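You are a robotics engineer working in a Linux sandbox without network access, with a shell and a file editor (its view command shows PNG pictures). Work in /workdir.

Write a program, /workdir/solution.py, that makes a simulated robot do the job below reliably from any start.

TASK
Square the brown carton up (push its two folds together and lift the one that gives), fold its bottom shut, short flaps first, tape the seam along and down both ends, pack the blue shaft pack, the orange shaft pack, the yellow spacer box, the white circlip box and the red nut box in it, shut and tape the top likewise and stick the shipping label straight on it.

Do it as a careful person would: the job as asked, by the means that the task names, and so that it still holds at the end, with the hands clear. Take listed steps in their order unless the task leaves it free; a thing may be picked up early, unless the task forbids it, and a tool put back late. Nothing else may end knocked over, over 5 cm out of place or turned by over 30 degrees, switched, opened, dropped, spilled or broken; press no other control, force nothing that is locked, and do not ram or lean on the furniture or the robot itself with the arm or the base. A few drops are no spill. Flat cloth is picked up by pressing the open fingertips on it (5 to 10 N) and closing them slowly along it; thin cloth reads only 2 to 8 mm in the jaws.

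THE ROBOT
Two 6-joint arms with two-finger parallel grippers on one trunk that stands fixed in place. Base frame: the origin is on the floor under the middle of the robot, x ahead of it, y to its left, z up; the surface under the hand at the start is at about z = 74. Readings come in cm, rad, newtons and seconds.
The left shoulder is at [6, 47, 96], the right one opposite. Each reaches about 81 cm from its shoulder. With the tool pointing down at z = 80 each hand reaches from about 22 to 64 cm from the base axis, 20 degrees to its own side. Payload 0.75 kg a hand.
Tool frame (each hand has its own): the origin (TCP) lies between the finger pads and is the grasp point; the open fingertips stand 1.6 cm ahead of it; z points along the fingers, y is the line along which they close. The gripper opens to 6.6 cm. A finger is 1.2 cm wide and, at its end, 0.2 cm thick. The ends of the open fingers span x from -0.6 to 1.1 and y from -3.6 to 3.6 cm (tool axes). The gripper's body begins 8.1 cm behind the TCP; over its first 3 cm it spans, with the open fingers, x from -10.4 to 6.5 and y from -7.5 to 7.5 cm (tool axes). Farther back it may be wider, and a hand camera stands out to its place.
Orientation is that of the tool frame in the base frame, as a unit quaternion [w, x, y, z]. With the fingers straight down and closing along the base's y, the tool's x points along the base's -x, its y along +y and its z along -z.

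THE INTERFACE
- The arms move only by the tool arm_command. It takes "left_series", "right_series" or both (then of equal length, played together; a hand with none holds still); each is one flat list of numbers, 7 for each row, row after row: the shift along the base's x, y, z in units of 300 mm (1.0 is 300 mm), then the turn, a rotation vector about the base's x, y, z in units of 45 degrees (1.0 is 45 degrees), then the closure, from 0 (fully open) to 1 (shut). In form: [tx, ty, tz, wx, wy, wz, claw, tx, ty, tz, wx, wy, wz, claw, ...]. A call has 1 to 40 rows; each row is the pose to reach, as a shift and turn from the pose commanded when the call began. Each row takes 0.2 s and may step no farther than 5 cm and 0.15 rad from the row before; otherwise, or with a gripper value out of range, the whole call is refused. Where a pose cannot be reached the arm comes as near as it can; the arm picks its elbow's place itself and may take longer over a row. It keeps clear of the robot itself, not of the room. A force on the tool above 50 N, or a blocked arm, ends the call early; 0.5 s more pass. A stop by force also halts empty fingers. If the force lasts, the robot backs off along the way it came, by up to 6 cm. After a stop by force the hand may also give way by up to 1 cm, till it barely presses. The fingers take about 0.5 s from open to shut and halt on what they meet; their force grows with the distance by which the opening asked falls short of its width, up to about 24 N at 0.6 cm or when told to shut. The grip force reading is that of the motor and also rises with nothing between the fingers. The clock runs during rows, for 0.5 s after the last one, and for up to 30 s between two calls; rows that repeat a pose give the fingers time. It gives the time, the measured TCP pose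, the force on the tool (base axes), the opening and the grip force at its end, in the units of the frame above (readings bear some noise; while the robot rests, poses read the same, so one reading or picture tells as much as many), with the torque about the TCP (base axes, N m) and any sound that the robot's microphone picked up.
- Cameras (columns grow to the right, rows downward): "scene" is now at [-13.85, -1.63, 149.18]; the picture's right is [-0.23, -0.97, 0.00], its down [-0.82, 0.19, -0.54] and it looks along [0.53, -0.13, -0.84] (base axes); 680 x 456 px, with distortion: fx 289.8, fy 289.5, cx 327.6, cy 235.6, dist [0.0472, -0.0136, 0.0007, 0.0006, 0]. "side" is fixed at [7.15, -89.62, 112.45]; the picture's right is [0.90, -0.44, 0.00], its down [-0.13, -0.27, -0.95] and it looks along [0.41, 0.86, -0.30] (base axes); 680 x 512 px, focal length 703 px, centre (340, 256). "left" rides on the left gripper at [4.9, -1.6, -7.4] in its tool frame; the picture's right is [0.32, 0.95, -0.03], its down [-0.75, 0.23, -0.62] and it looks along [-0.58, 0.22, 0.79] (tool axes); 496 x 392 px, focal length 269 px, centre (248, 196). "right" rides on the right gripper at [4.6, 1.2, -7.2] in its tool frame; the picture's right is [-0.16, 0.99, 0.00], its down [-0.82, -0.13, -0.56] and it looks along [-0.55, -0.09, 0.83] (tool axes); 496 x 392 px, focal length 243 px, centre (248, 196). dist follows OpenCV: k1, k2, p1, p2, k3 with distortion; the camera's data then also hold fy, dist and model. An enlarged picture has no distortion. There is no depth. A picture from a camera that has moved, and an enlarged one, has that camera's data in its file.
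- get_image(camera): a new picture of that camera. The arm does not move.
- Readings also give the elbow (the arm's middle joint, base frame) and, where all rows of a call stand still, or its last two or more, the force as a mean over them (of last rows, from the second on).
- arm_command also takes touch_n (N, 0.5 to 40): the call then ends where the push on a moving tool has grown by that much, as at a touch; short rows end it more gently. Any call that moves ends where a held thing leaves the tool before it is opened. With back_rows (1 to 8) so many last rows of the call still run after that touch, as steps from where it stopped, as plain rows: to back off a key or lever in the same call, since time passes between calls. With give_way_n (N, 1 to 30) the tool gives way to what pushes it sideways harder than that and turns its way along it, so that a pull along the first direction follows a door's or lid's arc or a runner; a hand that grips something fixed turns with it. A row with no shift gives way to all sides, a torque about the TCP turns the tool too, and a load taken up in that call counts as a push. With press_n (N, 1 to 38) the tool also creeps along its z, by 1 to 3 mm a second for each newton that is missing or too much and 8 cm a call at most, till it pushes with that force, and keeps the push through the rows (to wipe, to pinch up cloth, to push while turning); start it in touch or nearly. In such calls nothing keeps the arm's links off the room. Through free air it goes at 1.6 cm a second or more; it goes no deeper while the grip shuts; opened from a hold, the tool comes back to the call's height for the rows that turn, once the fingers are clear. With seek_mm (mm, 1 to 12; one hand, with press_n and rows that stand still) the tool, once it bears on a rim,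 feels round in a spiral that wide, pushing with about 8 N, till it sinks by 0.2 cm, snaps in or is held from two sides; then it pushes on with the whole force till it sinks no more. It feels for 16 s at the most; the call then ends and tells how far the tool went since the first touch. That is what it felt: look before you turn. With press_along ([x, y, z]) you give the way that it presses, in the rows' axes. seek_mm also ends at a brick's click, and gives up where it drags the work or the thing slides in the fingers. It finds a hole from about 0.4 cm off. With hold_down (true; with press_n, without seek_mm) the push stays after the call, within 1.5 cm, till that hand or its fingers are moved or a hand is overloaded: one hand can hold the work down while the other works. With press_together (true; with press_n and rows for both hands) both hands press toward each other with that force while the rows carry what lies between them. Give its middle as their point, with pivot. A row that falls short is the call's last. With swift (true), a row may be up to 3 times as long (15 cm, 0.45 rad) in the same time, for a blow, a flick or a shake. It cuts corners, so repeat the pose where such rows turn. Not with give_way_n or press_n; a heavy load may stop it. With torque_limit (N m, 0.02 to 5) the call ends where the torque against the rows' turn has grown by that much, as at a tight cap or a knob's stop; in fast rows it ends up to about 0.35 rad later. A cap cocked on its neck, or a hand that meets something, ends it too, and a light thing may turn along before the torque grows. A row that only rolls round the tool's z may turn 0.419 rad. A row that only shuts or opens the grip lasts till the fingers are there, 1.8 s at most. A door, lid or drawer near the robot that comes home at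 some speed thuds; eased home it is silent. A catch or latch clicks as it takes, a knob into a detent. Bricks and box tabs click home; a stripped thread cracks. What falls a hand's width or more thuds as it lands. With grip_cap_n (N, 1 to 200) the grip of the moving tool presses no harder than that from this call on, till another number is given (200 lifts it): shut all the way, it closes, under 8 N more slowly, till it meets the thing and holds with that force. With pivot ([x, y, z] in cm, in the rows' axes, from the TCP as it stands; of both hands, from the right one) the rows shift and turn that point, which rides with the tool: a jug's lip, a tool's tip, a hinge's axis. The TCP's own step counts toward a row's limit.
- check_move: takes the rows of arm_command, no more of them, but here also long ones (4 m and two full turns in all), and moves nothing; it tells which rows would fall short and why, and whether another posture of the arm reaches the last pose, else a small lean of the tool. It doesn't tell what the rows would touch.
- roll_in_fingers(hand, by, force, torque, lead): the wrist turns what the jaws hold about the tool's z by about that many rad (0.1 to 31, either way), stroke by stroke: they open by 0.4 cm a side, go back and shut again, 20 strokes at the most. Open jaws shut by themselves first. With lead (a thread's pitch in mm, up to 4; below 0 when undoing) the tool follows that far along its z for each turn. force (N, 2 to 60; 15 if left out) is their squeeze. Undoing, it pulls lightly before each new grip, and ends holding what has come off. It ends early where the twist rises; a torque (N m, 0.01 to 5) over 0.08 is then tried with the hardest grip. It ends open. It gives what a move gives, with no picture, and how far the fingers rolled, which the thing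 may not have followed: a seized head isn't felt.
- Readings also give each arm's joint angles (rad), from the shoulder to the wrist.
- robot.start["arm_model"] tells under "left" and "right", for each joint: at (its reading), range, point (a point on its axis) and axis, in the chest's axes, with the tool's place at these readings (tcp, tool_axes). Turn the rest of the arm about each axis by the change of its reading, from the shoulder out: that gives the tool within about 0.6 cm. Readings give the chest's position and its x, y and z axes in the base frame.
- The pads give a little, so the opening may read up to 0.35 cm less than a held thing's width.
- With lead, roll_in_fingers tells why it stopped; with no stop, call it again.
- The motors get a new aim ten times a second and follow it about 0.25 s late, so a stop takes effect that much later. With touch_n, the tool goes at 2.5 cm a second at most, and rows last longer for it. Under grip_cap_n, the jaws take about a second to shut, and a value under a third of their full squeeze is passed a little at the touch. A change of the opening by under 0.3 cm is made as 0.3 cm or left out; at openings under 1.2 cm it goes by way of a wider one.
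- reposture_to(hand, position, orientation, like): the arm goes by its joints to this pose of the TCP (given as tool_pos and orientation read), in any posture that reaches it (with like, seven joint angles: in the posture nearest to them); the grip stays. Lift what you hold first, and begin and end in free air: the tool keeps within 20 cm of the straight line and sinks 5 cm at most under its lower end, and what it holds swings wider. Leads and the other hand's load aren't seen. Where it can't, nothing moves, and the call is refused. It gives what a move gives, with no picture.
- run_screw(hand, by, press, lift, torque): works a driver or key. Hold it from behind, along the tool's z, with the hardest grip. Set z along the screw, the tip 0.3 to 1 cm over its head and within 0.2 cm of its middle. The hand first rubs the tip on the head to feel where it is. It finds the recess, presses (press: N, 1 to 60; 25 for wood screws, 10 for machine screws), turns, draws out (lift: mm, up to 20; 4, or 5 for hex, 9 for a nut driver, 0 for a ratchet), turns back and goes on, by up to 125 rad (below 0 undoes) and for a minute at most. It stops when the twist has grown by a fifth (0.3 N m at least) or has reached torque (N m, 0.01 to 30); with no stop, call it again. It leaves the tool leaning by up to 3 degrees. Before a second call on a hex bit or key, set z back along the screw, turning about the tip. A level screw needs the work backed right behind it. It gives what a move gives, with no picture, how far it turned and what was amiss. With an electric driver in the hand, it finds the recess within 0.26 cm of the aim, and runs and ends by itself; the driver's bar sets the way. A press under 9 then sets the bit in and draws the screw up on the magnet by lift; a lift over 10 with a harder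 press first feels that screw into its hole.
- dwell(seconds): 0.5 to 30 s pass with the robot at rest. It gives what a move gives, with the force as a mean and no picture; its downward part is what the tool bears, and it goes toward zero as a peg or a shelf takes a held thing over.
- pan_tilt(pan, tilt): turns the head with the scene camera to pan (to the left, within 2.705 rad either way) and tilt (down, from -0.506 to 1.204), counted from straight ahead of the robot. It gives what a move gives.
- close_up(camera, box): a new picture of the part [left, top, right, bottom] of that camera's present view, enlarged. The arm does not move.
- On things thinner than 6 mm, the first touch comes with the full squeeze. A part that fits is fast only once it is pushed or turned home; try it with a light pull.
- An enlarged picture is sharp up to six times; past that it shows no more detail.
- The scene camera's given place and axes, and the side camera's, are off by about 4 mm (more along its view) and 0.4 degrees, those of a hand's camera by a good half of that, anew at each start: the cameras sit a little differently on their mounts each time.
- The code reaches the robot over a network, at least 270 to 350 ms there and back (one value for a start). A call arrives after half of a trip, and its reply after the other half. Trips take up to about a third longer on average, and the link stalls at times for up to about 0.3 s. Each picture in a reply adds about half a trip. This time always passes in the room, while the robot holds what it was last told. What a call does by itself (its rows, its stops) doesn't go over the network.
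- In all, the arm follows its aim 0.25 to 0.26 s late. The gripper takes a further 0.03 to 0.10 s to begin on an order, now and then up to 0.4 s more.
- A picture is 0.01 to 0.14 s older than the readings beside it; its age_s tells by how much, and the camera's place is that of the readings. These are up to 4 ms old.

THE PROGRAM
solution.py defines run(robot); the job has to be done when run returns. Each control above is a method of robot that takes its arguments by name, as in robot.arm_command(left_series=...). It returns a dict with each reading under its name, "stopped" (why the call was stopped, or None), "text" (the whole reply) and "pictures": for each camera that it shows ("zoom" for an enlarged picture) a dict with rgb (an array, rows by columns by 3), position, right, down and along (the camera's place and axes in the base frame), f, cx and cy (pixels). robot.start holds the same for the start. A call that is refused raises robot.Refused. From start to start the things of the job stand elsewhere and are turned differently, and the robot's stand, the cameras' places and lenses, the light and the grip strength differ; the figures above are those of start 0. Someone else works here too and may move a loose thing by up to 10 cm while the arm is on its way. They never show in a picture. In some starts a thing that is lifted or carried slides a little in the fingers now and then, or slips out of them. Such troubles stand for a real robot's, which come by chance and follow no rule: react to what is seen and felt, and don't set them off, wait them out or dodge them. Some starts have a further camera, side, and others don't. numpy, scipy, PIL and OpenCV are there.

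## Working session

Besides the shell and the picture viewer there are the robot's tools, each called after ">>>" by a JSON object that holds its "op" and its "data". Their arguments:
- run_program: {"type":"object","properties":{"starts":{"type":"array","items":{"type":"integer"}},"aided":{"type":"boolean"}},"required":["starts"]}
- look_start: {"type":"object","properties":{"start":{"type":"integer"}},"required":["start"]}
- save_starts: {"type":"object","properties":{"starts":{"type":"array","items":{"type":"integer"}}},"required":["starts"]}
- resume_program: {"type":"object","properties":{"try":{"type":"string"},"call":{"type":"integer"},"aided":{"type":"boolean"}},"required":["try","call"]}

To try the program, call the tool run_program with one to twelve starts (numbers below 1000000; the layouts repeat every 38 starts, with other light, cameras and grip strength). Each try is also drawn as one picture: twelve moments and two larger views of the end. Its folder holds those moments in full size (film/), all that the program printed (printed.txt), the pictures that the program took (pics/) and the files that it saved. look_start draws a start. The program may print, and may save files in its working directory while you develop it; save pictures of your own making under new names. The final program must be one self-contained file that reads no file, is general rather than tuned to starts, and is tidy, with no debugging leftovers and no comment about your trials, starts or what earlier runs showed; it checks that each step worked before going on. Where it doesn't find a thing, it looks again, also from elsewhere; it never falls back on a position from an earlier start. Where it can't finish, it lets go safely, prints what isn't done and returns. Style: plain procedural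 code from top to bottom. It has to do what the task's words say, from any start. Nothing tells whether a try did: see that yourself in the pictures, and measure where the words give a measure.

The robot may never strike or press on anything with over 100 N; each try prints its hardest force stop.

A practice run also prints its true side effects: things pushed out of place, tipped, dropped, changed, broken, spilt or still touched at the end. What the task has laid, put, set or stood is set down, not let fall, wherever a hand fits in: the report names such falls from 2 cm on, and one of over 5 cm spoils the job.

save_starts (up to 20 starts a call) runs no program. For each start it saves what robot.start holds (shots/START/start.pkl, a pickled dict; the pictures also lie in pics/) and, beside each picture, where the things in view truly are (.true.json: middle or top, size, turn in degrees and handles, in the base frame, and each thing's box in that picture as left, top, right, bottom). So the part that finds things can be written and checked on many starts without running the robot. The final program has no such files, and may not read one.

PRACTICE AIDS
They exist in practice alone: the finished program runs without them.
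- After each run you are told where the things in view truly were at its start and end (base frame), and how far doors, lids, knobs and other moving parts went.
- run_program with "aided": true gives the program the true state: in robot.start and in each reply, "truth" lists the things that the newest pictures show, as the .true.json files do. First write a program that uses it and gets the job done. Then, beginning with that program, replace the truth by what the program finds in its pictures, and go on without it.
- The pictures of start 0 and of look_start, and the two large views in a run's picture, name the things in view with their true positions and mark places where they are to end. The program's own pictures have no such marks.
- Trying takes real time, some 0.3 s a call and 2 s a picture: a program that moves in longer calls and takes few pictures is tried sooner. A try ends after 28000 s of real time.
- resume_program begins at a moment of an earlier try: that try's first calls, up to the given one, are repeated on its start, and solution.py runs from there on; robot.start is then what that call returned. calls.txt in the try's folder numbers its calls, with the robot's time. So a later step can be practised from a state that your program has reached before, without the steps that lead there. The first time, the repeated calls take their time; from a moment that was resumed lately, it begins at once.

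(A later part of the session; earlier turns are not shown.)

```bash
cd /workdir && for s in 0 3 12; do echo == $s; awk '/squaring the carton up/{f=1} f' runs/084_start$s/log.txt | grep -Ev 'spotted|search' | cut -c1-190 | head -48; done; cat prog/dev.py; cat prog/n_run.py; cat exp/go.py
```

```text
== 0
185 CKPT squaring the carton up t 400.70 cpu 34.65
186 roomiest 1.54 (20 0) 0.50 25 0
190 carton fit [ 37.43   5.24 -94.09   1.87   0.33] 1.00 0.82
190  carton (36.70 -8.30 74.20) -94.00 0  {backwall:178.0 leftwall:2.0 rightwall:2.0}
191 touch -0.15 -0.19 -0.25
192 push 15 -0.14 -0.28 (-0.21 -0.05)
194 carton fit [ 37.8    5.46 -94.12  15.35   0.24] 0.99 0.91
194  carton (37.00 -8.00 74.20) -94.00 0  {backwall:164.6 leftwall:15.4 rightwall:15.4}
198 forked carton (37.20 -8.30 74.30) -93.00 0  {backwall:103.8 leftwall:76.2 rightwall:76.2}
198  l p [37.86  5.99 74.02] dp [0.31 0.09 0.3 ] dR [ 0.1 -0.2  0.1] F [-4.   8.5  6.8] w 0.0
198  r p [ 34.12 -23.59  90.5 ] dp [ 0.6  -0.14  1.24] dR [ 0.6 -2.5 -0.1] F [ -4.1 -12.4  24. ] w 6.55
201 carton fit [  41.08    6.61 -101.22   93.64    0.52] 0.32 0.30
201  carton (37.40 -3.10 77.90) -93.00 16  {backwall:95.0 leftwall:85.0 rightwall:85.0}
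202 carton fit [ 39.8   11.01 -92.76  68.01  -0.49] 0.42 0.39
202  carton (37.40 -3.10 77.90) -93.00 16  {backwall:95.1 leftwall:84.9 rightwall:84.9}
202 TROUBLE the carton is not as expected (square_up:1243 see_lying:1133 fit_carton:1122)
202 CKPT trouble t 436.00 cpu 39.39
215 not confirmed brown carton scene [-0.18 -1.03  0.01 -7.67] 0.15 0.15
254 TROUBLE the brown carton is not to be found (square_up:1231 find:917)
254 CKPT trouble t 539.90 cpu 75.01
265 not confirmed brown carton scene [-0.3  -0.83  0.   -6.29] 0.15 0.15
304 TROUBLE the brown carton is not to be found (square_up:1231 find:917)
304 CKPT trouble t 641.60 cpu 109.16
315 not confirmed brown carton scene [-0.22  0.01 -0.   -6.38] 0.13 0.13
354 TROUBLE the brown carton is not to be found (square_up:1231 find:917)
354 CKPT trouble t 746.00 cpu 145.38
354 CRASH Trouble the brown carton is not to be found (job:2241 run:2138 dev_trouble:2230 run:2134 square_up:1231 find:917)
354 CKPT end t 746.00 cpu 145.38
== 3
154 CKPT squaring the carton up t 298.60 cpu 33.87
155 roomiest 4.55 (20 0) 2.27 33 0
159 carton fit [ 45.48   8.86 -93.63   2.33   0.09] 1.00 1.00
159  carton (44.70 -4.80 75.30) -94.00 0  {backwall:178.0 leftwall:2.0 rightwall:2.0}
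160 touch -0.15 -0.20 -0.38
161 push 15 -0.19 -0.31 (0.01 -0.13)
163 carton fit [ 44.67   7.44 -92.2    2.35   0.08] 1.00 0.90
163  carton (44.20 -6.30 75.30) -92.00 0  {backwall:178.0 leftwall:2.0 rightwall:2.0}
168 carton fit [ 45.06   6.61 -93.13   2.27   0.07] 1.00 1.00
168  carton (44.30 -7.10 75.30) -93.00 0  {}
168 roomiest 4.20 (20 0) 2.39 33 0
172 carton fit [ 45.01   6.61 -93.12   2.3    0.08] 1.00 1.00
172  carton (44.30 -7.10 75.30) -93.00 0  {backwall:178.0 leftwall:2.0 rightwall:2.0}
173 touch -0.30 -0.22 -0.40
174 push 15 -0.19 -0.48 (-0.01 -0.11)
176 carton fit [ 45.11   6.93 -93.32  15.78   0.1 ] 1.00 0.92
176  carton (44.30 -6.80 75.30) -93.00 0  {backwall:164.0 leftwall:16.0 rightwall:16.0}
180 forked carton (44.60 -7.00 75.40) -92.00 0  {backwall:104.1 leftwall:75.9 rightwall:75.9}
180  l p [45.36  7.35 75.37] dp [0.26 0.04 0.19] dR [ 0.1 -0.4 -0.1] F [-9.  10.8  4.9] w 0.0
180  r p [ 42.   -22.17  91.9 ] dp [ 0.54 -0.07  1.17] dR [ 0.7 -2.3 -0.2] F [-0.5 -7.  21.8] w 6.56
183 carton fit [ 45.55  11.05 -92.87  63.14   0.01] 0.27 0.25
183  carton (45.10 2.30 75.30) -93.00 0  {backwall:152.8 leftwall:27.2 rightwall:27.2}
184 carton fit [ 45.86  15.82 -92.88  27.9   -0.44] 0.81 0.73
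184  carton (45.10 2.30 75.30) -93.00 0  {backwall:152.8 leftwall:27.2 rightwall:27.2}
189 carton fit [ 45.78  16.21 -92.82 140.48  -0.02] 0.31 0.27
189  carton (45.10 2.30 75.30) -93.00 0  {backwall:161.8 leftwall:18.2}
190 carton fit [ 43.45   1.66 -82.73 150.92   0.28] 0.39 0.32
190  carton (45.10 2.30 75.30) -93.00 0  {backwall:161.8 leftwall:18.2}
190 TROUBLE the carton is not as expected (square_up:1245 fold_past_upright:1224 see_lying:1133 fit_carton:1122)
190 CKPT trouble t 391.50 cpu 41.27
203 not confirmed brown carton scene [ 0.61  0.79 -0.    1.97] 0.23 0.23
242 TROUBLE the brown carton is not to be found (square_up:1231 find:917)
242 CKPT trouble t 485.60 cpu 69.99
253 not confirmed brown carton scene [ 0.44  0.54 -0.    2.83] 0.24 0.23
292 TROUBLE the brown carton is not to be found (square_up:1231 find:917)
292 CKPT trouble t 585.50 cpu 106.07
303 not confirmed brown carton scene [ 0.4   0.49 -0.    3.08] 0.24 0.23
342 TROUBLE the brown carton is not to be found (square_up:1231 find:917)
342 CKPT trouble t 694.10 cpu 144.49
342 CRASH Trouble the brown carton is not to be found (job:2241 run:2138 dev_trouble:2230 run:2134 square_up:1231 find:917)
342 CKPT end t 694.10 cpu 144.49
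== 12
167 CKPT squaring the carton up t 321.40 cpu 31.12
168 roomiest 1.71 (16 0) 0.98 25 0
172 carton fit [  44.91    3.95 -104.01    1.74    0.23] 1.00 0.99
172  carton (42.00 -8.90 74.70) -104.00 0  {backwall:178.0 leftwall:2.0}
173 touch -0.15 -0.25 -0.20
174 push 15 -0.22 -0.21 (-0.12 -0.18)
176 carton fit [  45.15    3.99 -104.08   16.05    0.03] 0.98 0.88
176  carton (42.20 -8.90 74.70) -104.00 0  {backwall:164.0 leftwall:16.0}
180 forked carton (42.10 -9.10 74.80) -104.00 0  {backwall:103.0 leftwall:77.0 rightwall:77.0}
180  l p [45.61  4.66 74.59] dp [0.44 0.06 0.19] dR [-0.2 -0.3  0.2] F [3.  2.8 2.3] w 0.0
180  r p [ 36.56 -23.59  91.23] dp [0.48 0.03 1.28] dR [ 1. -2. -0.] F [-7.5 -9.9 22.6] w 6.54
183 carton fit [  46.52   12.56 -103.24   51.41    3.48] 0.90 0.82
183  carton (43.80 -0.20 75.50) -103.00 4  {backwall:130.0 leftwall:50.0 rightwall:50.0}
187 carton fit [  46.81   13.73 -103.13  149.15    0.04] 0.36 0.32
187  carton (44.00 0.70 74.70) -103.00 0  {backwall:156.1 leftwall:23.9}
188 carton fit [ 44.24   6.43 -98.2  156.81  -0.05] 0.30 0.24
188  carton (44.00 0.70 74.70) -103.00 0  {backwall:156.1 leftwall:23.9}
188 TROUBLE the carton is not as expected (square_up:1245 fold_past_upright:1224 see_lying:1133 fit_carton:1122)
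188 CKPT trouble t 373.50 cpu 34.20
202 not confirmed brown carton scene [ 0.18  1.11 -0.01 -1.52] 0.31 0.29
241 TROUBLE the brown carton is not to be found (square_up:1231 find:917)
241 CKPT trouble t 470.30 cpu 66.89
252 not confirmed brown carton scene [-2.78  0.29  0.    2.74] 0.24 0.24
291 TROUBLE the brown carton is not to be found (square_up:1231 find:917)
291 CKPT trouble t 575.20 cpu 102.85
302 not confirmed brown carton scene [ 0.15  0.23 -0.    3.05] 0.24 0.24
341 TROUBLE the brown carton is not to be found (square_up:1231 find:917)
341 CKPT trouble t 677.70 cpu 137.82
341 CRASH Trouble the brown carton is not to be found (job:2241 run:2138 dev_trouble:2230 run:2134 square_up:1231 find:917)
341 CKPT end t 677.70 cpu 137.82


# ---- dev only
import pickle, base64, json, builtins, time, traceback, zlib
np.set_printoptions(precision=2, suppress=True, linewidth=220)
DEV = {'n': 0, 'truth': {}, 'clock': 0}
_log = open('log.txt', 'w'); _jl = open('joints.txt', 'w')
def _f(a):
    if isinstance(a, (float, np.floating)): return f'{a:.2f}'
    if isinstance(a, dict): return '{' + ' '.join(f'{k}:{_f(v)}' for k, v in a.items()) + '}'
    if isinstance(a, (list, tuple)): return '(' + ' '.join(_f(v) for v in a) + ')'
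    return str(a)
def note(*a): builtins.print(DEV['n'], *map(_f, a), file=_log, flush=True)
def dev_reply(control, r):
    DEV['n'] += 1; DEV['clock'] = r.get('clock', DEV['clock'])
    for t in r.get('truth') or []: DEV['truth'][t['name']] = dict(t, n=DEV['n'])
    if control not in ('get_image', 'close_up', 'pan_tilt'):
        extra = [l[:170] for l in r['text'].split('\n') if l and not l.startswith(('clock', 'left_', 'right_', 'chest', 'head', 'left joints', 'right joints', 'stops so far'))]
        if extra: note('!', extra)
def dev_moved(hand, row, stop, options):
    builtins.print(json.dumps([DEV['n'], hand, list(row), list(joints_now(hand)), list(reading(hand, 'wrist_force')), bool(stop), bool(arms[hand]['exact']), bool(arms[hand]['holds'])]), file=_jl, flush=True)
    if np.abs(joints_now(hand) - row[6:12]).max() > 0.3 and not stop: note('OFF POSTURE', hand, joints_now(hand), row[6:12])
def dev_unreachable(hand, cut):
    o = postures_for(hand, cut[0], cut[1]); m = joint_margin(o); k = m.max(1).argmin()
    note('UNREACHABLE', hand, 'now', arms[hand]['joints'], 'worst', k, len(o), cut[0][k], o[k, 0], o[k, 1], 'first', o[0, 0], 'last', o[-1, 0])
def dev_state(): return dict(arms=arms, world=world, solids=solids, things=things, DEV=DEV, link={k: v for k, v in link.items() if k != 'robot'})
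def ckpt(name=''):
    pickle.dump(dev_state(), open(f"state_{DEV['n']}.pkl", 'wb')); note('CKPT', name, 't', DEV['clock'], 'cpu', time.process_time())
def dev_resume(robot):
    s = pickle.loads(zlib.decompress(base64.b64decode(STATE)))
    for k, v in s.items(): globals()[k].update(v)
    link['robot'] = robot
    for h in HANDS:
        if 'weight' not in arms[h]: let_go_of_load(h)
        arms[h]['strength'] = 126.0 if arms[h].get('strength', 117) == 117 else arms[h]['strength']
    world.setdefault('packed', {})
    if 'mat' not in world: note_table(np.array([42.1, -8.5, world['table']]), turn(Z, -94.6))
    globals()['wake_up'] = lambda robot: None
    if not things:
        old = dict(solids); solids.clear()
        for n, b in old.items():
            if n != 'feeder': note_place(n, b)
def dev_view(tag, view, **more):
    v = dict(view); v['rgb'] = cv2.imencode('.png', view['rgb'])[1]
    pickle.dump(dict(tag=tag, view={k: x for k, x in v.items() if k == 'rgb' or np.size(x) < 50}, **dev_state(), **more), open(f"view_{DEV['n']:04d}_{tag}.pkl", 'wb'))
def show(tag='', hands=HANDS):
    for h in hands:
        p, R = pose_now(h); pc, Rc, _ = pose_sent(h)
        note(tag, h[0], 'p', p, 'dp', p - pc, 'dR', np.degrees(vector_of(R @ Rc.T)).round(1), 'F', reading(h, 'wrist_force'), 'w', reading(h, 'width'))
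def angles(tag=''):
    T = DEV['truth']; c = T.get('brown carton')
    if c: note(tag, 'carton', c['centre'], c['yaw'], c['tilt'], '' if c['n'] == DEV['n'] else '(old)', {k[13:].replace(' flap', '').replace('bottom', 'B').replace('top', 'T').replace(' ', ''): str(t['now']) for k, t in sorted(T.items()) if 'now' in t and t['n'] == DEV['n'] and min(abs(t['now']), abs(t['now'] - 90)) > 1.5})
def dev_main(robot, job):
    try:
        if STATE: dev_resume(robot)
        for t in robot.start.get('truth') or []: DEV['truth'][t['name']] = dict(t, n=DEV['n'])
        job(robot)
    except Exception as e:
        note('CRASH', type(e).__name__, str(e)[:250], [f'{f.name}:{f.lineno}' for f in traceback.extract_tb(e.__traceback__)][1:])
        if 'Rb' in str(type(robot)): raise
    ckpt('end')
def dev_spotted(name, view, fit):
    t = DEV['truth'].get(name.replace('white ship', 'ship')); m, ax, half = things[name]; e = ''
    if t and t['n'] == DEV['n']:
        c = np.array(t['centre']) + (8 * heading(t['yaw']) + 0.3 * Z if name == CARTON else 0); d = m - c
        e = ('err', d - DEV.get('gauge', 0), round((yaw_of(ax[:, 0]) - t['yaw'] + 45) % 90 - 45, 1))
        if name == CARTON and world['table felt'] and 'gauge' not in DEV: DEV['gauge'] = d
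    if world['table felt']: note('spotted', name, view['camera'], fit[0], fit[1], m, round(yaw_of(ax[:, 0]), 1), *e)
def dev_gun(tag):
    look_closely(corners_of(*things[CARTON]), 25); g = DEV['truth'].get(GUN); snd = (link['sounds'].count('rip'), 'snap' * link['sounds'].count('snap'))
    M, B, _ = things[CARTON]; p, R = pose_now('right'); pc, Rc, _ = pose_sent('right'); w = arms['right']['working point']; c = DEV['truth'][CARTON]
    c = np.array(c['centre']) + DEV['gauge'] + 8.2 * heading(c['yaw'] + 90); r = ''
    if g and g['n'] == DEV['n']:
        C = np.array(g['centre']); d = unit(np.array(g['handles'][0]) - C); m, ax = carried_frame('right')
        z = unit(ax[:, 2] - d * (ax[:, 2] @ d)); a = -turn(z, -10.4) @ d; r = (C + 14.5 * a - 5.15 * np.cross(z, a) + DEV['gauge'] - M) @ B
    note(tag, 'true', r, 'model', (p + R @ w - M) @ B, 'sent', (pc + Rc @ w - M) @ B, 'w', reading('right', 'width'), 'carton', (c - M) @ B, *snd)
def dev_off(name, block):
    t = DEV['truth'].get(name.replace('white ship', 'ship'))
    return ('off', (block[0] - t['centre'] - DEV['gauge']) @ block[1]) if t and t['n'] == DEV['n'] else ''
def dev_inside(hand):
    dev_view('inside', look(hand)); M, B, _ = things[CARTON]
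    note('inside', [(n.split()[0], (t['centre'] + DEV['gauge'] - M) @ B, t['yaw'], t.get('tilt')) for n in PACKS + BOXES + ('shipping label',) for t in [DEV['truth'].get(n)] if t and t['n'] == DEV['n'] and length(t['centre'] - M) < 16])
def dev_steps(steps): return steps[len(steps) - DEV.get('left', len(steps)):]
def dev_trouble(e):
    note('TROUBLE', str(e)[:250], [f'{f.name}:{f.lineno}' for f in traceback.extract_tb(e.__traceback__)][1:]); ckpt('trouble')
    DEV['troubles'] = DEV.get('troubles', 0) + 1
    if 'Rb' in str(type(link['robot'])) or DEV['troubles'] > DEV.get('allow', 7): raise e
    dev_view('trouble', look_closely(np.array([45, 0, 78]), 32))
def dev_label(tag):
    p = pose_now('left')[0] if tag != 'stuck' else things[CARTON][0]
    dev_view('label', look_closely(p, 14)); t = DEV['truth'].get('shipping label'); M, B, _ = things[CARTON]
    if t and t['n'] == DEV['n']: note('label', tag, (t['centre'] + DEV['gauge'] - M) @ B, t['yaw'], t['tilt'], t['foot_top_z'] - M[2], 'carton', yaw_of(B[:, 0]))
# ------------------------------------------------------------------ the job

def back_away(hand):
    """Draws a hand back from what it is near, by the way that leaves it most room."""
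    arm = arms[hand]
    for _ in range(4):
        if clearance(hand, arm["joints"][None], arm["opening"])[0] > 2.5:
            return
        back = -pose_sent(hand)[1][:, 2]
        ways = [unit(way) for way in (back + 0.2 * Z, back + Z, Z, Z + unit(shoulder(hand) - pose_sent(hand)[0]))]
        room, way = max(((sum(room_along(hand, [shifted(hand, far * way)]) for far in (1.5, 3, 5)), way) for way in ways), key=lambda pair: pair[0])
        if room > -50:
            move(step=0.8, **{hand: [shifted(hand, 5 * way)]})


def free_hand(hand):
    """Puts back what a hand still holds, lets go of the rest and parks the arm."""
    name = arms[hand]["holds"]
    if name and gripped(hand, name) and carried_frame(hand)[0][2] > things[name][0][2] + 1:
        back_away(hand)
        put_down(hand, things[name])
    else:
        release(hand, min(float(reading(hand, "width")) + 2.5, FULL_OPENING))
        if name:
            note_place(name, things[name])
    back_away(hand)
    park(hand)


def free_hands():
    """Brings both hands clear after a step has gone wrong."""
    for action in [lambda: exert(left=0 * Z, right=0 * Z)] + [functools.partial(free_hand, hand) for hand in HANDS[::-1] * 2]:
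        try:
            action()
        except Trouble as trouble:
            note("RECOVERY", str(trouble))  # dev
            print(f"While clearing the hands: {trouble}.")


def seal():
    fold_shut()
    tape_seam()


def run(robot):
    wake_up(robot)
    steps = [("finding the things", survey),
             ("making room", make_room),
             ("squaring the carton up", square_up),
             ("standing it on its top", lambda: carry_by_flaps(world["packing place"])),
             ("bringing it to the taping place", lambda: carry_by_flaps(world["taping place"])),
             ("shutting and taping its bottom", seal),
             ("bringing it to the packing place", lambda: carry_by_ends(world["packing place"])),
             ("turning it over", lambda: carry_by_ends(world["packing place"], 1)),
             ("spreading its flaps", splay_flaps),
             *[(f"packing the {name}", functools.partial(pack, name)) for name in PACKS + BOXES],
             ("bringing it back to the taping place", lambda: carry_by_flaps(world["taping place"], 0.5, 7)),
             ("shutting and taping its top", seal),
             ("sticking the label on", stick_label)]
    failures = 0
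    steps = dev_steps(steps)  # dev
    while steps and failures < 5:
        try:
            steps[0][1]()
            steps, failures = steps[1:], 0
            DEV["left"] = len(steps); ckpt(steps[0][0] if steps else "DONE")  # dev
        except Trouble as trouble:
            dev_trouble(trouble)  # dev
            print(f"Trouble in {steps[0][0]}: {trouble}.")
            failures += 1
            free_hands()
    if steps:
        print("Not done: " + ", ".join(title for title, _ in steps) + ".")
def job(robot):
    DEV['allow']=DEV.get('troubles',0)+3
    whole(robot)
```

```bash
cd /workdir && for d in runs/06[6-9]* runs/07[0-5]*; do echo -n "$d: "; awk '/^def raise_fold/{f=1} /^def fold_past/{f=0} f' $d/solution.py | md5sum | cut -c1-6 | tr '\n' ' '; grep -c 'forked' $d/log.txt | tr '\n' ' '; grep -E 'CRASH|TROUBLE' $d/log.txt | head -1 | cut -c1-100; echo; done; cat tools/vw.py
```

```text
runs/066_start15: c41db5 0 
runs/067_start15: b7f39b 0 208 CRASH Trouble the left hand has no room (job:1374 square_up:1137 raise_fold:1086 roomiest:419)

runs/068_start15: 23c459 1 
runs/069_start2: cc8614 2 200 CRASH Trouble the right arm does not reach (job:1400 fold_shut:1324 fold_near_flap_over_short_on

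runs/070_start2: 188ea1 1 208 CRASH Trouble the right arm does not reach (job:1403 fold_shut:1334 fold_far_flap:1317 travel:50

runs/071_start2: 188ea1 1 207 CRASH Trouble the right arm does not reach (job:1404 fold_shut:1335 fold_far_flap:1317 travel:50

runs/072_start2: 188ea1 1 211 CRASH Trouble the right arm does not reach (job:1410 fold_far_flap:1321 travel:504)

runs/073_start2: 188ea1 1 217 CRASH Trouble the right arm does not reach (job:1412 fold_far_flap:1323 travel:504)

runs/074_start2: 188ea1 1 215 CRASH Trouble the right arm does not reach (job:1415 fold_shut:1346 fold_far_flap:1328 travel:50

runs/075_start2: 188ea1 0 
# vw.py run cols scale n n n ... : saved views with fitted outline
import sys; A=sys.argv[1:]
exec(open('/workdir/tools/env.py').read())
ims=[]
for n in A[3:]:
    r,n=(n.split(':') if ':' in n else (A[0],n))
    for f in sorted(glob.glob(f'runs/{r}/view_*{n}*')) if not n.isdigit() else glob.glob(f'runs/{r}/view_{int(n):04d}*')[:1]:
        d=load(f); im=d['view']['rgb'].copy()
        if 'parts' in d and not os.environ.get('RAW'): im=draw(d['view'],d['parts'])
        cv2.putText(im,f.split('start')[1].replace('/view_',' ')[:-4],(3,16),0,0.55,(255,255,0),2); ims.append(im)
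mont(ims,int(A[1]),float(A[2]))
```

```bash
cd /workdir && diff <(awk '/^def behind_left_fold/{f=1} /^def see_standing/{f=0} f' runs/074_start2/solution.py | head -112) <(awk '/^def behind_left_fold/{f=1} f' prog/f_square.py); grep -A9 forked runs/074_start2/log.txt | cut -c1-170;  grep -A9 forked runs/068_start15/log.txt | cut -c1-170; RAW=1 python3 tools/vw.py 084_start0 3 0.7 201 084_start12:183 084_start3:183
```

```text
205 forked r p [ 39.13 -20.38  92.97] dp [-0.04  0.35  0.29] dR [ 1.2 -0.6  0.9] F [-8.8  0.  17.7] w 2.98
206 carton fit [ 41.07 -10.16 -65.05  92.04  47.57  91.16   0.06  88.  ] 0.94 0.86
206  carton (33.70 -13.50 86.50) -65.00 90  {frontB:42.7 leftB:84.0 leftwall:92.2 rightwall:92.2}
208 ! (stopped in row 2 (right hand): the held thing left the tool; the commanded pose is now the measured one)
212 out carton (38.00 -12.00 86.50) -72.00 90  {frontB:22.2 leftB:77.9 leftwall:92.1 rightB:88.0 rightwall:92.1}
215 carton fit [ 46.46  -9.53 -74.48  92.29  23.07  92.02   0.29  85.  ] 0.87 0.72
215  carton (38.60 -11.60 86.50) -74.00 90  {frontB:22.1 leftB:77.9 leftwall:92.1 rightB:88.0 rightwall:92.1}
215 UNREACHABLE right now [ 0.05  0.56  1.49  1.04  1.65 -0.74] worst 0 12 [ 56.53 -15.56 102.14] [ 0.28  1.01  0.2   0.88  1.81 -1.36] [ 0.28  1.01  0.2  -2.26 -1.8   1.
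215 CRASH Trouble the right arm does not reach (job:1415 fold_shut:1346 fold_far_flap:1328 travel:504)
215 CKPT end t 475.20 cpu 3.12
151 forked carton (47.50 -3.40 75.70) -86.00 2  {backwall:95.1 leftwall:84.9 rightwall:84.9}
151  l p [46.66 11.31 76.03] dp [ 0.52  0.55 -0.24] dR [0.4 0.2 1.1] F [ 3.9  7.2 -7.8] w 0.0
151  r p [ 46.97 -16.83  92.31] dp [ 1.1  -1.01  1.23] dR [ 0.3 -2.1 -1.1] F [ -9.6 -15.6  14.8] w 6.6
153 carton fit [ 46.05  11.77 -85.9   85.41  -0.35] 0.99 0.92
153  carton (46.80 -1.60 75.30) -86.00 0  {backwall:94.9 leftwall:85.1 rightwall:85.1}
157 carton fit [ 45.32  11.29 -83.9  135.07  -0.08] 0.94 0.85
157  carton (46.60 -2.00 75.30) -84.00 0  {backwall:45.0 leftwall:135.0 rightwall:135.0}
157 over r p [45.26 -4.   86.51] dp [0.11 0.02 0.11] dR [-0.2  0.1 -0.1] F [-7.3 -9.3  5.1] w 6.6
161 carton fit [ 45.11  10.62 -83.65  93.73  -0.36] 0.99 0.99
161  carton (46.40 -2.70 75.30) -84.00 0  {}
```

View /workdir/v/a.png

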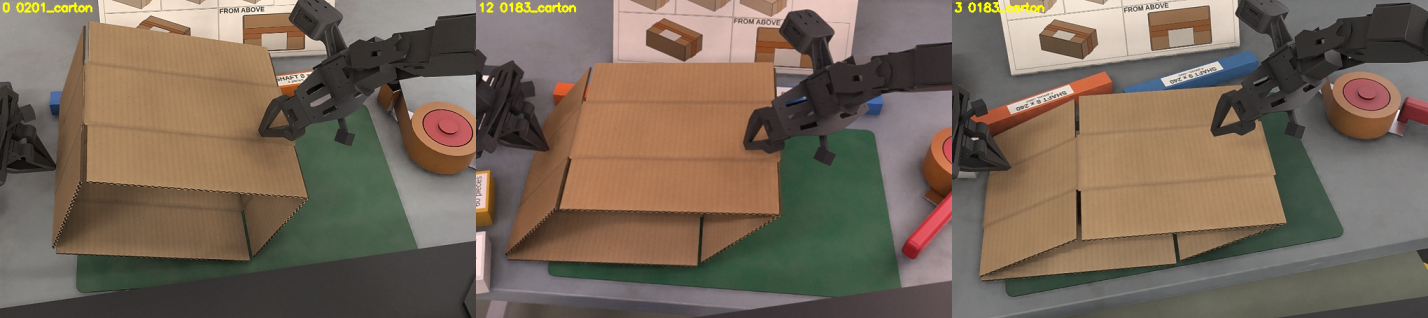

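```bash
cd /workdir && diff <(awk '/^def behind_left_fold/{f=1} /^def square_up/{f=0} f' runs/068_start15/solution.py) <(awk '/^def behind_left_fold/{f=1} /^def square_up/{f=0} f' prog/f_square.py); grep -B12 -A9 forked runs/069_start2/log.txt | head -24 | cut -c1-170; for s in 7 20 23; do grep -A5 forked runs/084_start$s/log.txt | cut -c1-150; done
```

```text
43c43
<     moved = fold + next((way for way in (0, 2, 4) if gap_to(overhang + way * u, others).min() > 1.5), 6) * u
---
>     slide = next((way for way in (0, 2, 4) if gap_to(overhang + way * u, others).min() > 1.5), 6)
45c45
<     note("roomiest", left_room, turned, right_room, slant, moved - fold)  # dev
---
>     note("roomiest", left_room, turned, right_room, slant, slide)  # dev
49,50c49,50
<     def left(way, up):
<         return behind_left_fold(fold + way * u, u, up, *turned)
---
>     def left(way, up, back=0.0):
>         return behind_left_fold(fold + way * u, u, up, turned[0] + back, turned[1])
68,73c68,70
<             move(step=1, push={"left": 2 * u, "right": -u}, left=[left(0, 0)],
<                  right=[right(0, 0, more) for more in np.arange(28, 52 - angle, 6)]
<                  + [astride_right_fold(fold, u, rising, 0.7, swivel) for rising, swivel in ((65, 0), (75, 25), (84, 50))])
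<             move(step=1, left=[behind_left_fold(place, u, 1.2, *turned) for place in (fold, moved)],
<                  right=[astride_right_fold(place, u, 84, 0.7) for place in (fold, moved)])
<             move(step=0.3, hold=1, push={"right": -6 * Z}, right=[astride_right_fold(moved, u, 88)])
---
>             move(step=1, push={"left": u, "right": -u}, left=[left(0, 0)], right=[right(0, 0, more) for more in np.arange(28, 50 - angle, 6)]
>                  + [astride_right_fold(fold, u, rising, 0.7, swivel) for rising, swivel in ((58, 0), (67, 25), (75, 50))])
>             move(step=0.3, push={"right": -6 * Z - 2 * u}, right=[astride_right_fold(fold, u, 76)])
75,77c72,75
<             move(push={"left": 0 * u}, left=[behind_left_fold(moved - way * u, u, up, *turned) for way, up in ((1.5, 2), (3, 6))],
<                  right=[astride_right_fold(moved, u, 93)])
<             return moved
---
>             move(step=1, push={"left": 0 * u}, left=[left(-1, 0), left(-1, 1.5, 5), left(0, 4.5, 16)])
>             move(step=1, push={"right": -6 * Z}, left=[left(way, 4.5, 16) for way in (0, slide)] + [left(slide - 4, 8, 16)],
>                  right=[astride_right_fold(fold + way * u, u, 90) for way in (0, slide)])
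>             return fold + slide * u
85c83
<     move(step=0.8, push={"right": -3 * Z}, right=[astride_right_fold(fold, u, leaning) for leaning in np.linspace(angle, 135, 10)])
---
>     move(step=0.8, push={"right": -4 * Z}, right=[astride_right_fold(fold, u, leaning) for leaning in np.linspace(angle, 135, 10)])
137 spotted brown carton scene 0.99 0.99 [ 41.19 -11.97  73.92] -78.10 err [-0.01  0.01 -0.  ] -0.10
137 roomiest 2.75 (20 0) 0.46 25 2
141 carton fit [ 36.67   9.09 -78.22   2.3    0.28] 0.99 0.93
141  carton (39.30 -3.80 73.50) -78.00 0  {backwall:178.0 leftwall:2.0}
142 touch -0.15 -0.10 -0.36
143 push 15 -0.18 -0.50 (-0.10 -0.20)
145 carton fit [ 37.04   9.23 -78.63  16.25   0.12] 0.87 0.79
145  carton (39.60 -3.60 73.50) -78.00 0  {backwall:164.2 leftwall:15.8}
150 forked carton (40.20 -5.30 75.60) -76.00 9  {backwall:75.6 leftwall:104.4}
150  l p [36.93  8.   77.32] dp [-0.09  0.21 -0.44] dR [0.5 0.2 0.1] F [-6.2  9.2  2.9] w 0.0
150  r p [ 40.29 -17.45  89.63] dp [-0.02  0.14  0.37] dR [ 0.8  0.1 -1. ] F [-2.5 -3.  15.3] w 6.59
152 carton fit [ 38.1    7.03 -78.66 103.52  -0.21] 0.95 0.93
152  carton (40.60 -5.80 73.50) -78.00 0  {backwall:76.7 leftwall:103.3 rightwall:103.3}
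156 carton fit [ 38.44   9.21 -78.44 135.25  -0.21] 0.95 0.89
156  carton (41.00 -3.60 73.50) -78.00 0  {backwall:45.0 rightwall:135.0}
156 over r p [39.31 -8.59 84.63] dp [0.1  0.15 0.05] dR [ 0.2  0.1 -0.2] F [-5.3 -5.8  6.1] w 6.59
160 carton fit [ 38.22   8.63 -78.13  91.56  -0.38] 0.91 0.91
160  carton (40.80 -4.20 73.50) -78.00 0  {}
--
182 carried r p [ 46.02 -27.28  96.72] dp [-0.26  0.33 -0.06] dR [0.4 0.2 0.2] F [-11.1  -2.3  -3.3] w 0.25
183  carton (31.70 -18.60 87.30) -60.00 90  {leftB:-8.9 rightB:-9.8}
187 carton fit [ 38.8  -14.43 -59.68  89.48  -0.21  -1.44   0.28  -0.57] 0.86 0.70
187  carton (31.50 -18.20 86.50) -59.00 90  {}
187 CKPT W t 409.00 cpu 5.33
177 forked carton (42.80 -2.60 75.20) -81.00 0  {backwall:103.3 leftwall:76.7 rightwall:76.7}
177  l p [41.23 11.9  75.08] dp [ 0.24 -0.13  0.32] dR [-0.1 -0.3 -0.2] F [-3.5  5.3  4.5] w 0.0
177  r p [ 44.08 -17.57  90.6 ] dp [ 0.23 -0.11  0.3 ] dR [ 0.4 -0.3 -0.6] F [ 2.3 -4.  14.1] w 6.59
180 carton fit [ 40.64  12.84 -80.48  82.4   -0.08] 0.92 0.89
180  carton (42.40 -0.70 75.20) -80.00 0  {backwall:98.0 leftwall:82.0 rightwall:82.0}
184 carton fit [ 40.51  20.53 -82.1   97.85   0.1 ] 0.58 0.55
167 forked carton (44.50 -0.70 74.20) -93.00 0  {backwall:103.7 leftwall:76.3}
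167  l p [45.05 14.12 73.99] dp [0.4  0.13 0.34] dR [ 0.1 -0.4  0.3] F [-3.7  6.6  7.3] w 0.0
167  r p [ 42.17 -15.44  90.61] dp [0.46 0.05 1.42] dR [ 1.  -2.  -0.2] F [-3.5 -8.  23. ] w 6.53
170 carton fit [ 44.27  20.29 -90.5   34.88  -0.68] 0.39 0.34
170  carton (44.40 8.60 74.10) -91.00 0  {backwall:148.9 leftwall:31.1}
171 carton fit [ 44.37  22.61 -90.73  27.94  -0.3 ] 0.85 0.76
184 forked carton (36.10 -3.80 74.10) -93.00 0  {backwall:102.0 leftwall:78.0 rightwall:78.0}
184  l p [37.08 10.59 73.82] dp [ 0.39 -0.07  0.29] dR [-0.1 -0.5 -0.2] F [1.9 4.5 7. ] w 0.0
184  r p [ 33.83 -18.51  90.46] dp [0.41 0.28 1.39] dR [ 1.2 -2.   0.3] F [-4.3 -8.6 25.7] w 6.5
187 carton fit [ 36.88  11.27 -91.54  85.6   -0.55] 0.95 0.87
187  carton (36.20 -2.40 74.00) -92.00 0  {backwall:94.9 leftwall:85.1 rightwall:85.1}
191 carton fit [ 36.77  16.1  -91.81 137.87  -0.08] 0.25 0.22
```

```bash
cd /workdir && cat prog/b_look.py prog/c_outline.py prog/d_things.py
```

```text
# ------------------------------------------------------------------ cameras

def as_view(picture, camera):
    """A picture with its camera's place and axes (columns: right, down, along) as reported."""
    return {"rgb": np.ascontiguousarray(picture["rgb"], np.uint8), "camera": camera,
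            "place": np.array(picture["position"], float),
            "axes": np.array([picture["right"], picture["down"], picture["along"]], float).T,
            "focal": np.array([picture["f"], picture.get("fy", picture["f"])], float),
            "centre": np.array([picture["cx"], picture["cy"]], float) - 0.5,
            "dist": picture.get("dist", [0] * 5), "joints": {hand: joints_now(hand) for hand in HANDS},
            "openings": {hand: float(reading(hand, "width")) for hand in HANDS}}


def camera_pose(view, correction=None):
    """Where a view's camera is, and its axes, by the calibration."""
    hand = view["camera"]
    if hand in HANDS:
        tip, axes = arm_points(hand, view["joints"][hand])[:2]
        read_tip, read_axes = arm_points(hand, view["joints"][hand], AS_BUILT)[:2]
        return tip + axes @ read_axes.T @ (view["place"] - read_tip), axes @ read_axes.T @ view["axes"]
    correction = world["camera"] if correction is None else correction
    return view["place"] + correction[:3], matrix_of(correction[3:]) @ view["axes"]


def project(view, points, pose=None):
    """Pixels (column, row) of points, and their depths."""
    place, axes = pose or camera_pose(view)
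    local = (points - place) @ axes
    depth = np.maximum(local[..., 2], 0.5)
    x, y = local[..., 0] / depth, local[..., 1] / depth
    k1, k2, p1, p2, k3 = view["dist"]
    r2 = np.minimum(x * x + y * y, 2.5)
    radial = 1 + r2 * (k1 + r2 * (k2 + r2 * k3))
    bent = np.stack([x * radial + 2 * p1 * x * y + p2 * (r2 + 2 * x * x), y * radial + p1 * (r2 + 2 * y * y) + 2 * p2 * x * y], -1)
    return bent * view["focal"] + view["centre"], depth


def look(camera):
    view = as_view(ask("get_image", camera=camera)["pictures"][camera], camera)
    if camera == "scene":
        world["overview"] = dict(view, rgb=None, shape=view["rgb"].shape)
    return view


def look_closely(points, border):
    """An enlarged scene picture that takes in the points and a border round them."""
    overview = world["overview"]
    size = np.array(overview["shape"][1::-1], float)
    pixels, depths = project(overview, np.reshape(points, (-1, 3)))
    span = np.ptp(pixels, axis=0) + 2 * border * overview["focal"] / depths.min()
    span = size * np.clip((span / size).max(), 1 / 6, 1)
    corner = np.clip((pixels.min(0) + pixels.max(0) - span) / 2, 0, size - span)
    box = [int(round(value)) for value in (*corner, *(corner + span))]
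    return as_view(ask("close_up", camera="scene", box=box)["pictures"]["zoom"], "scene")
# ------------------------------------------------------------------ outlines in pictures

# Hue range and the ranges of saturation to try, both of log(red / green) and log(green / blue).
COLOURS = {"brown": (25, 80, [(0.17, 1.2), (0.2, 0.68)]), "blue": (190, 260, [(0.25, 2), (0.38, 2)]),
           "orange": (22, 60, [(0.45, 2), (0.62, 2)]), "yellow": (62, 100, [(0.4, 2), (0.62, 2)]),
           "red": (-25, 27, [(0.3, 2), (0.45, 2)]), "green": (130, 202, [(0.16, 2), (0.24, 2)])}


def colour_logs(view, blur=0.8):
    """Logarithms of the colours, with the camera's colour cast taken out."""
    logs = np.log(cv2.GaussianBlur(view["rgb"].astype(np.float32), (0, 0), blur) + 8)
    if view["camera"] not in world["casts"]:
        pale = logs[(np.ptp(logs, axis=2) < 0.3) & (logs.max(2) < 5.5)]
        pale = pale[pale.mean(1) > np.percentile(pale.mean(1), 95) - 0.8]
        world["casts"][view["camera"]] = np.median(pale - pale.mean(1, keepdims=True), 0)
    return logs - world["casts"][view["camera"]]


def colour_masks(view, colour):
    """Several masks, from generous to strict, of what has this colour."""
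    logs = colour_logs(view)
    warm, yellow = logs[..., 0] - logs[..., 1], logs[..., 1] - logs[..., 2]
    hue, saturation, light = (np.degrees(np.arctan2(yellow, warm)) + 60) % 360 - 60, np.hypot(warm, yellow), logs.mean(2)
    if colour == "white":
        brightest = np.percentile(light, 99.7)
        masks = [(saturation < 0.25) & (light > brightest - less) for less in (0.62, 0.5, 0.4, 0.31, 0.23, 0.16, 0.1)]
    else:
        low, high, ranges = COLOURS[colour]
        masks = [(hue > low) & (hue < high) & (saturation > least) & (saturation < most) for least, most in ranges]
    if colour == "orange" and masks[1].any():   # in bright light it is as pale as the carton, but redder
        masks.append(masks[0] & (logs[..., 0] > np.percentile(logs[masks[1], 0], 70) - 0.12))
    return [cv2.medianBlur(mask.astype(np.uint8), 3) for mask in masks]


def pixels_per_cm(view, point):
    return view["focal"][0] / project(view, np.asarray(point))[1]


def point_at(view, pixel, height):
    """Where the line of sight through a pixel of an undistorted picture comes to this height."""
    place, axes = camera_pose(view)
    ray = axes @ np.append((pixel - view["centre"]) / view["focal"], 1)
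    return place + ray * (height - place[2]) / min(ray[2], -1e-3)


def silhouette(view, parts):
    """Mask of a shape that is given as a list of convex parts, each by its corners."""
    mask = np.zeros(view["rgb"].shape[:2], np.uint8)
    for part in parts:
        cv2.fillConvexPoly(mask, cv2.convexHull(np.int32(16 * project(view, part)[0].clip(-9999, 9999))), 1, shift=4)
    return mask


def hidden_part(view, screens=()):
    """Mask of the picture's rim and of what the robot and the given convex parts may cover."""
    platform = [np.array([[x, y, 83.5] for x in (8, 18) for y in (-62, 62)])] * (view["camera"] == "scene")
    hidden = cv2.dilate(silhouette(view, [*screens, *platform]), np.ones((9, 9), np.uint8))
    cv2.rectangle(hidden, (0, 0), hidden.shape[::-1], 1, 6)
    for hand in HANDS:
        middles, radii = arm_balls(hand, view["joints"][hand][None], view["openings"][hand], loaded=False)
        upper_arm = np.linspace(shoulder(hand), arm_points(hand, view["joints"][hand])[3], 6)
        pixels, depths = project(view, np.vstack([middles[0], upper_arm]))
        for pixel, depth, radius in zip(pixels, depths, 1.15 * np.r_[radii, [5] * 6] + 0.4):
            if depth > 1.3 * radius:
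                cv2.circle(hidden, np.int32(pixel).tolist(), int(radius * view["focal"][0] / depth), 1, -1)
    return hidden > 0


def outline_gaps(view, pose, parts, pixels):
    """How many pixels outside a shape's outline each of the pixels lies."""
    gaps = []
    for part in parts:
        corners = project(view, part, pose)[0]
        corners = corners[cv2.convexHull(corners.astype(np.float32), returnPoints=False)[:, 0]]
        normals = unit((np.roll(corners, -1, 0) - corners) @ [[0, -1], [1, 0]] + 1e-12)
        gaps.append((pixels @ normals.T - (corners * normals).sum(1)).max(1))
    return np.min(gaps, 0)


def edge_pixels(mask, hidden):
    """The visible pixels on a mask's outer edges, and their outward directions."""
    contours = cv2.findContours(mask, cv2.RETR_EXTERNAL, cv2.CHAIN_APPROX_NONE)[0]
    contours = [contour for contour in contours if len(contour) > 20]
    filled = cv2.GaussianBlur(cv2.drawContours(np.zeros(mask.shape, np.float32), contours, -1, 1, -1), (0, 0), 1.5)
    pixels = np.vstack([np.zeros((0, 2), int)] + [contour[:, 0] for contour in contours])
    columns, rows = pixels[~hidden[pixels[:, 1], pixels[:, 0]]].T
    outward = unit(1e-9 - np.stack(np.gradient(filled)[::-1], -1)[rows, columns])
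    return np.column_stack([columns, rows]) + outward / 2, outward


def fit_outline(view, edges, hidden, shape, guesses, spread):
    """Fits shape(numbers) to edges, from the best of the guesses on, which hold to about spread.

    Gives the numbers, the share of the shape's visible outline that the edges confirm, and that share of its whole outline.
    """
    pose, middle = camera_pose(view), np.vstack(shape(guesses[0])).mean(0)
    scale = pixels_per_cm(view, middle)
    pixels, outward = (part[::max(1, int(0.2 * scale))] for part in edges)

    def matching(numbers, reach):
        gaps, beyond = outline_gaps(view, pose, shape(numbers), np.vstack([pixels, pixels + outward])).reshape(2, -1)
        return pixels[(np.abs(gaps) < reach * scale + 1) & (beyond - gaps > 0.8)]

    def misfit(steps, near, reach):
        gaps = outline_gaps(view, pose, shape(guess + steps * spread), near) / (0.3 * reach * scale)
        return np.r_[np.sign(gaps) * np.sqrt(np.log1p(gaps ** 2)), steps]

    guess = np.array(max(guesses, key=lambda numbers: len(matching(numbers, 1.5))), float)
    steps = np.zeros(len(guess))
    for reach in (3.0, 1.0, 0.4):
        steps = least_squares(misfit, steps, args=(matching(guess + steps * spread, reach), reach), max_nfev=12, ftol=1e-3).x
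    numbers = guess + steps * spread
    own = silhouette(view, shape(numbers))
    whole, visible = (edge_pixels(own, part)[0] for part in (np.zeros_like(hidden), hidden))
    confirmed = (cKDTree(edges[0]).query(visible)[0] < 0.17 * scale + 1).sum()
    return numbers, confirmed / (len(visible) + 1), confirmed / (len(whole) + 1)


def best_fit(view, colour, hidden, shape, guesses, spread):
    """The best fit of a shape to any of a colour's masks."""
    return max((fit_outline(view, edge_pixels(mask, hidden), hidden, shape, guesses, np.array(spread)) for mask in colour_masks(view, colour)),
               key=lambda fit: fit[1] * fit[2])
# ------------------------------------------------------------------ finding the things

PACKS = ("blue shaft pack", "orange shaft pack")
BOXES = ("yellow spacer box", "white circlip box", "red nut box")
CARTON, GUN, LABEL = "brown carton", "red tape gun", "white shipping label"
HALF_SIZES = {**dict.fromkeys(PACKS, (12.3, 1.5, 1.4)), **dict.fromkeys(BOXES, (3.72, 2.5, 1.87)),
              CARTON: (21.5, 13.1, 0.77), GUN: (15.35, 6.25, 2.9), LABEL: (5.7, 3.8, 0.01)}
FEEDER_HEIGHT = 7.5
WORK_AREA = (np.array([49.0, -14.0, 78.0]), np.eye(3), np.array([30.0, 72.0, 9.0]))
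HALF_LENGTH, HALF_WIDTH, BOARD, FLAP = 13.5, 8.0, 0.4, 8.0   # the carton's inside, its board and its flaps
HINGE_HEIGHTS = (5.1, 4.7, 5.1, 4.7)                         # above the walls' middle: near, right, far and left flap
OPEN, SHUT = (0, 0, 0, 0), (90, 90, 90, 90)                  # the angles of these flaps
MAT = 0.2
GUN_HUB = np.array([3.95, 1.05, 0.0])


def carton_blocks(middle, axes, upper, lower, corner_angle=90.0):
    """Each wall with its upper and its lower flap; upper and lower give the flaps' angles."""
    slant, blocks = heading(corner_angle), []
    for k, (along, hinge) in enumerate(zip((X, slant, -X, -slant), HINGE_HEIGHTS)):
        half, out = (HALF_LENGTH, HALF_WIDTH)[k % 2], np.array([along[1], -along[0], 0])
        centre = (-HALF_WIDTH * slant, HALF_LENGTH * X, HALF_WIDTH * slant, -HALF_LENGTH * X)[k] + BOARD / 2 * out
        blocks.append((centre, [along, out, Z], [half, BOARD / 2, hinge]))
        for up, angle in ((Z, upper[k]), (-Z, lower[k])):
            c, s = cos_sin(angle)
            blocks.append((centre + hinge * up + (FLAP / 2 - 0.1) * (c * up - s * out), [along, c * out + s * up, c * up - s * out],
                           [half - 0.3, BOARD / 2, FLAP / 2 + 0.1]))
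    return [(middle + axes @ centre, axes @ np.transpose(rows), np.array(half)) for centre, rows, half in blocks]


def as_parts(blocks):
    return [corners_of(*block) for block in blocks]


def gun_blocks(middle, axes):
    """The tape gun's handle, head and roll. Its x points to its head."""
    blocks = [([-8.15, -1.8, 0], 0, [6.6, 1.5, 1.3]), ([12, -3.6, 0], 0, [3.7, 2.8, 2.9])]
    blocks += [(GUN_HUB, yaw, [5.4, 2.2, 2.9]) for yaw in (0, 45, 90, 135)]
    return [(middle + axes @ centre, axes @ turn(Z, yaw), np.array(half)) for centre, yaw, half in blocks]


def gun_parts(middle, axes):
    """The tape gun's red parts: its handle and the hub of its roll."""
    rim = np.array([heading(angle) for angle in range(0, 360, 20)])
    handle = [[x, -1.8 + i * y, j * z] for x in (-14.7, -1.6) for y, z in ((1.5, 0.8), (1.0, 1.3)) for i in (-1, 1) for j in (-1, 1)]
    return [middle + np.array(part) @ axes.T for part in (handle, GUN_HUB + 2.5 * Z + 3.75 * rim)]


def as_block(name, numbers):
    """Middle, axes and half sizes of a thing on the table, from its x, y, yaw, scale and extra height."""
    x, y, yaw, scale, lift = numbers
    half = scale * np.array(HALF_SIZES[name])
    return np.array([x, y, world["table"] + lift + (FEEDER_HEIGHT if name == LABEL else half[2])]), turn(Z, yaw), half


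def looks_of(name, block):
    """The shapes that a thing's colour may take. Of a white box, any side may be as dark as the table."""
    middle, axes, _ = block
    corners = corners_of(*block)
    if name == CARTON:
        return [as_parts(carton_blocks(middle, axes @ turn(X, 90), OPEN, OPEN, 2.0))]
    if name == GUN:
        return [gun_parts(middle, axes)]
    if name == "white circlip box":
        return [[corners[[1, 3, 5, 7] + feet]] for feet in ([0, 2, 4, 6], [], [0, 2], [0, 4])]
    return [[corners]]


def sightings(name, view):
    """Fits of a thing to each patch of its colour in the work area: (merit, agreement, share seen, numbers)."""
    hidden = hidden_part(view, as_parts(solids.get(CARTON, []) if name != CARTON else []))
    spread = np.array([3, 3, 30, 0.03 if name in BOXES else 1e-4, 1e-4 if world["table felt"] else 1.0])
    anchor = np.vstack(looks_of(name, as_block(name, [0, 0, 0, 1, 0]))[0][:1 if name == GUN else None]).mean(0)
    others = [block for other in PACKS + BOXES + (LABEL,) if other != name for block in solids.get(other, [])]
    for mask in colour_masks(view, name.split()[0]):
        edges = edge_pixels(mask, hidden)
        for contour in cv2.findContours(mask, cv2.RETR_EXTERNAL, cv2.CHAIN_APPROX_SIMPLE)[0]:
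            if cv2.contourArea(contour) < 100:
                continue
            spot = point_at(view, np.array(cv2.minAreaRect(contour)[0]), anchor[2])
            area = cv2.contourArea(cv2.convexHull(contour)) / pixels_per_cm(view, spot) ** 2
            if not 5 < area < 12 * np.prod(HALF_SIZES[name][:2]) or gap_to(spot, [WORK_AREA]) > 0 or gap_to(spot, others) < 0.5:
                continue
            guesses = [[*(spot - turn(Z, yaw) @ anchor)[:2], yaw, 1, 0] for yaw in range(-180, 180, 12)]
            if name in things and gap_to(spot, [things[name]]) < 1:
                guesses.append([*things[name][0][:2], yaw_of(things[name][1][:, 0]), 1, 0])
            for k in range(len(looks_of(name, as_block(name, guesses[0])))):
                numbers, agreement, seen = fit_outline(view, edges, hidden, lambda n: looks_of(name, as_block(name, n))[k], guesses, spread)
                yield agreement ** 2 * seen * area ** 0.15, agreement, seen, numbers


def note_place(name, block):
    things[name] = middle, axes, _ = block
    solids[name] = gun_blocks(middle, axes) if name == GUN else [block]
    if name == LABEL:
        solids[name].append((middle + axes @ [3, 0, -FEEDER_HEIGHT / 2], axes, np.array([5.5, 5.9, FEEDER_HEIGHT / 2])))


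def spotted(name, view, least_seen):
    """Looks for a thing in one view and, if enough of its outline shows, notes where it is."""
    fits = [fit for fit in sightings(name, view) if fit[1] > 0.7 and fit[2] > least_seen]
    dev_view("spot_" + name.split()[0] + name.split()[-1], view)  # dev
    if not fits:
        note("not spotted", name, view["camera"])  # dev
        return False
    numbers = max(fits, key=lambda fit: fit[0])[3]
    if name != GUN and heading(numbers[2]) @ (X if name == LABEL else -Y) < 0:
        numbers[2] += 180
    note_place(name, as_block(name, numbers))
    dev_spotted(name, view, max(fits, key=lambda fit: fit[0])[1:])  # dev
    return True


def confirmed(name, view):
    """Whether a view shows a thing about where it is thought to be. If so, its place is corrected."""
    middle, axes, half = things[name]

    def block(numbers):
        return middle + axes @ numbers[:3], axes @ turn(Z, numbers[3]), half

    hidden = hidden_part(view, as_parts(solids[CARTON]) if name != CARTON else ())
    end_on = name in PACKS and view["camera"] in HANDS   # such a view tells little about the place along the pack
    guesses, spread = [[way, 0, 0, 0] for way in ((0,) if end_on else (0, 3, -3, 6, -6, 9, -9))], [0.06 if end_on else 0.7, 0.7, 0.03, 4]
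    numbers, agreement, seen = max((best_fit(view, name.split()[0], hidden, lambda n: looks_of(name, block(n))[k], guesses, spread)
                                    for k in range(len(looks_of(name, things[name])))), key=lambda fit: fit[1])
    dev_view("conf_" + name.split()[0] + name.split()[-1], view, parts=looks_of(name, block(numbers))[0])  # dev
    if agreement < 0.7 or seen < 0.3 or length(numbers[:2]) > 1.8 or abs(numbers[3]) > 10:
        note("not confirmed", name, view["camera"], numbers, agreement, seen)  # dev
        return False
    note_place(name, block(numbers * [1, 1, 0, 1]))
    dev_spotted(name, view, (agreement, seen))  # dev
    return True


def look_around(pan=-0.15):
    """Turns the head to the work area and gives views of its left, middle and right part."""
    ask("pan_tilt", pan=pan, tilt=0.85)
    look("scene")
    middle, axes, half = WORK_AREA
    return [look_closely(corners_of(middle + y * Y, axes, [half[0] - 4, half[1] - 42, 0]), 0) for y in (0, 40, -40)]


def searched_out(name, views):
    """Looks closely at the likeliest patches in wide views until one of them is the thing."""
    fits = sorted((fit for view in views for fit in sightings(name, view)), key=lambda fit: -fit[0])
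    tried = []
    for block in (as_block(name, fit[3]) for fit in fits):
        if len(tried) < 4 and all(length(block[0] - place) > 6 for place in tried):
            tried.append(block[0])
            if spotted(name, look_closely(corners_of(*block), 5), 0.6):
                return True
    return False


def peek(hand, target):
    """Brings a hand's camera above a point and gives its view, or None where the arm cannot get there."""
    away = unit((target - shoulder(hand)) * FLAT)
    for back, height, angle in itertools.product((4, 10, 16), (20, 27), (-15, 0, 15)):
        pose = (target - back * away + height * Z, tool(lean(away, angle), x=-away), FULL_OPENING)
        if room_along(hand, [pose]) > 3:
            travel(hand, [pose])
            return look(hand)
    return None


def find(name):
    """Finds a thing on the table, where it was last seen or elsewhere, and gives its middle, axes and half sizes."""
    if name in things:
        view = look_closely(corners_of(*things[name]), 5)
        if spotted(name, view, 0.6) or confirmed(name, view):
            return things[name]
    free_hands = [hand for hand in HANDS if not arms[hand]["holds"]]
    spots = [things[name][0]] if name in things else []
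    for pan in (-0.15, 0.1):
        for spot in spots:
            hand = min(free_hands, key=lambda hand: length(spot - shoulder(hand)))
            view = peek(hand, spot)
            if view and spotted(name, view, 0.5):
                return things[name]
        for hand in free_hands:
            park(hand)
        if searched_out(name, look_around(pan)):
            return things[name]
        spots = [np.array([x, y, world["table"]]) for y in (35, 8, -18, -45) for x in (32, 60)]
    raise Trouble(f"the {name} is not to be found")
```

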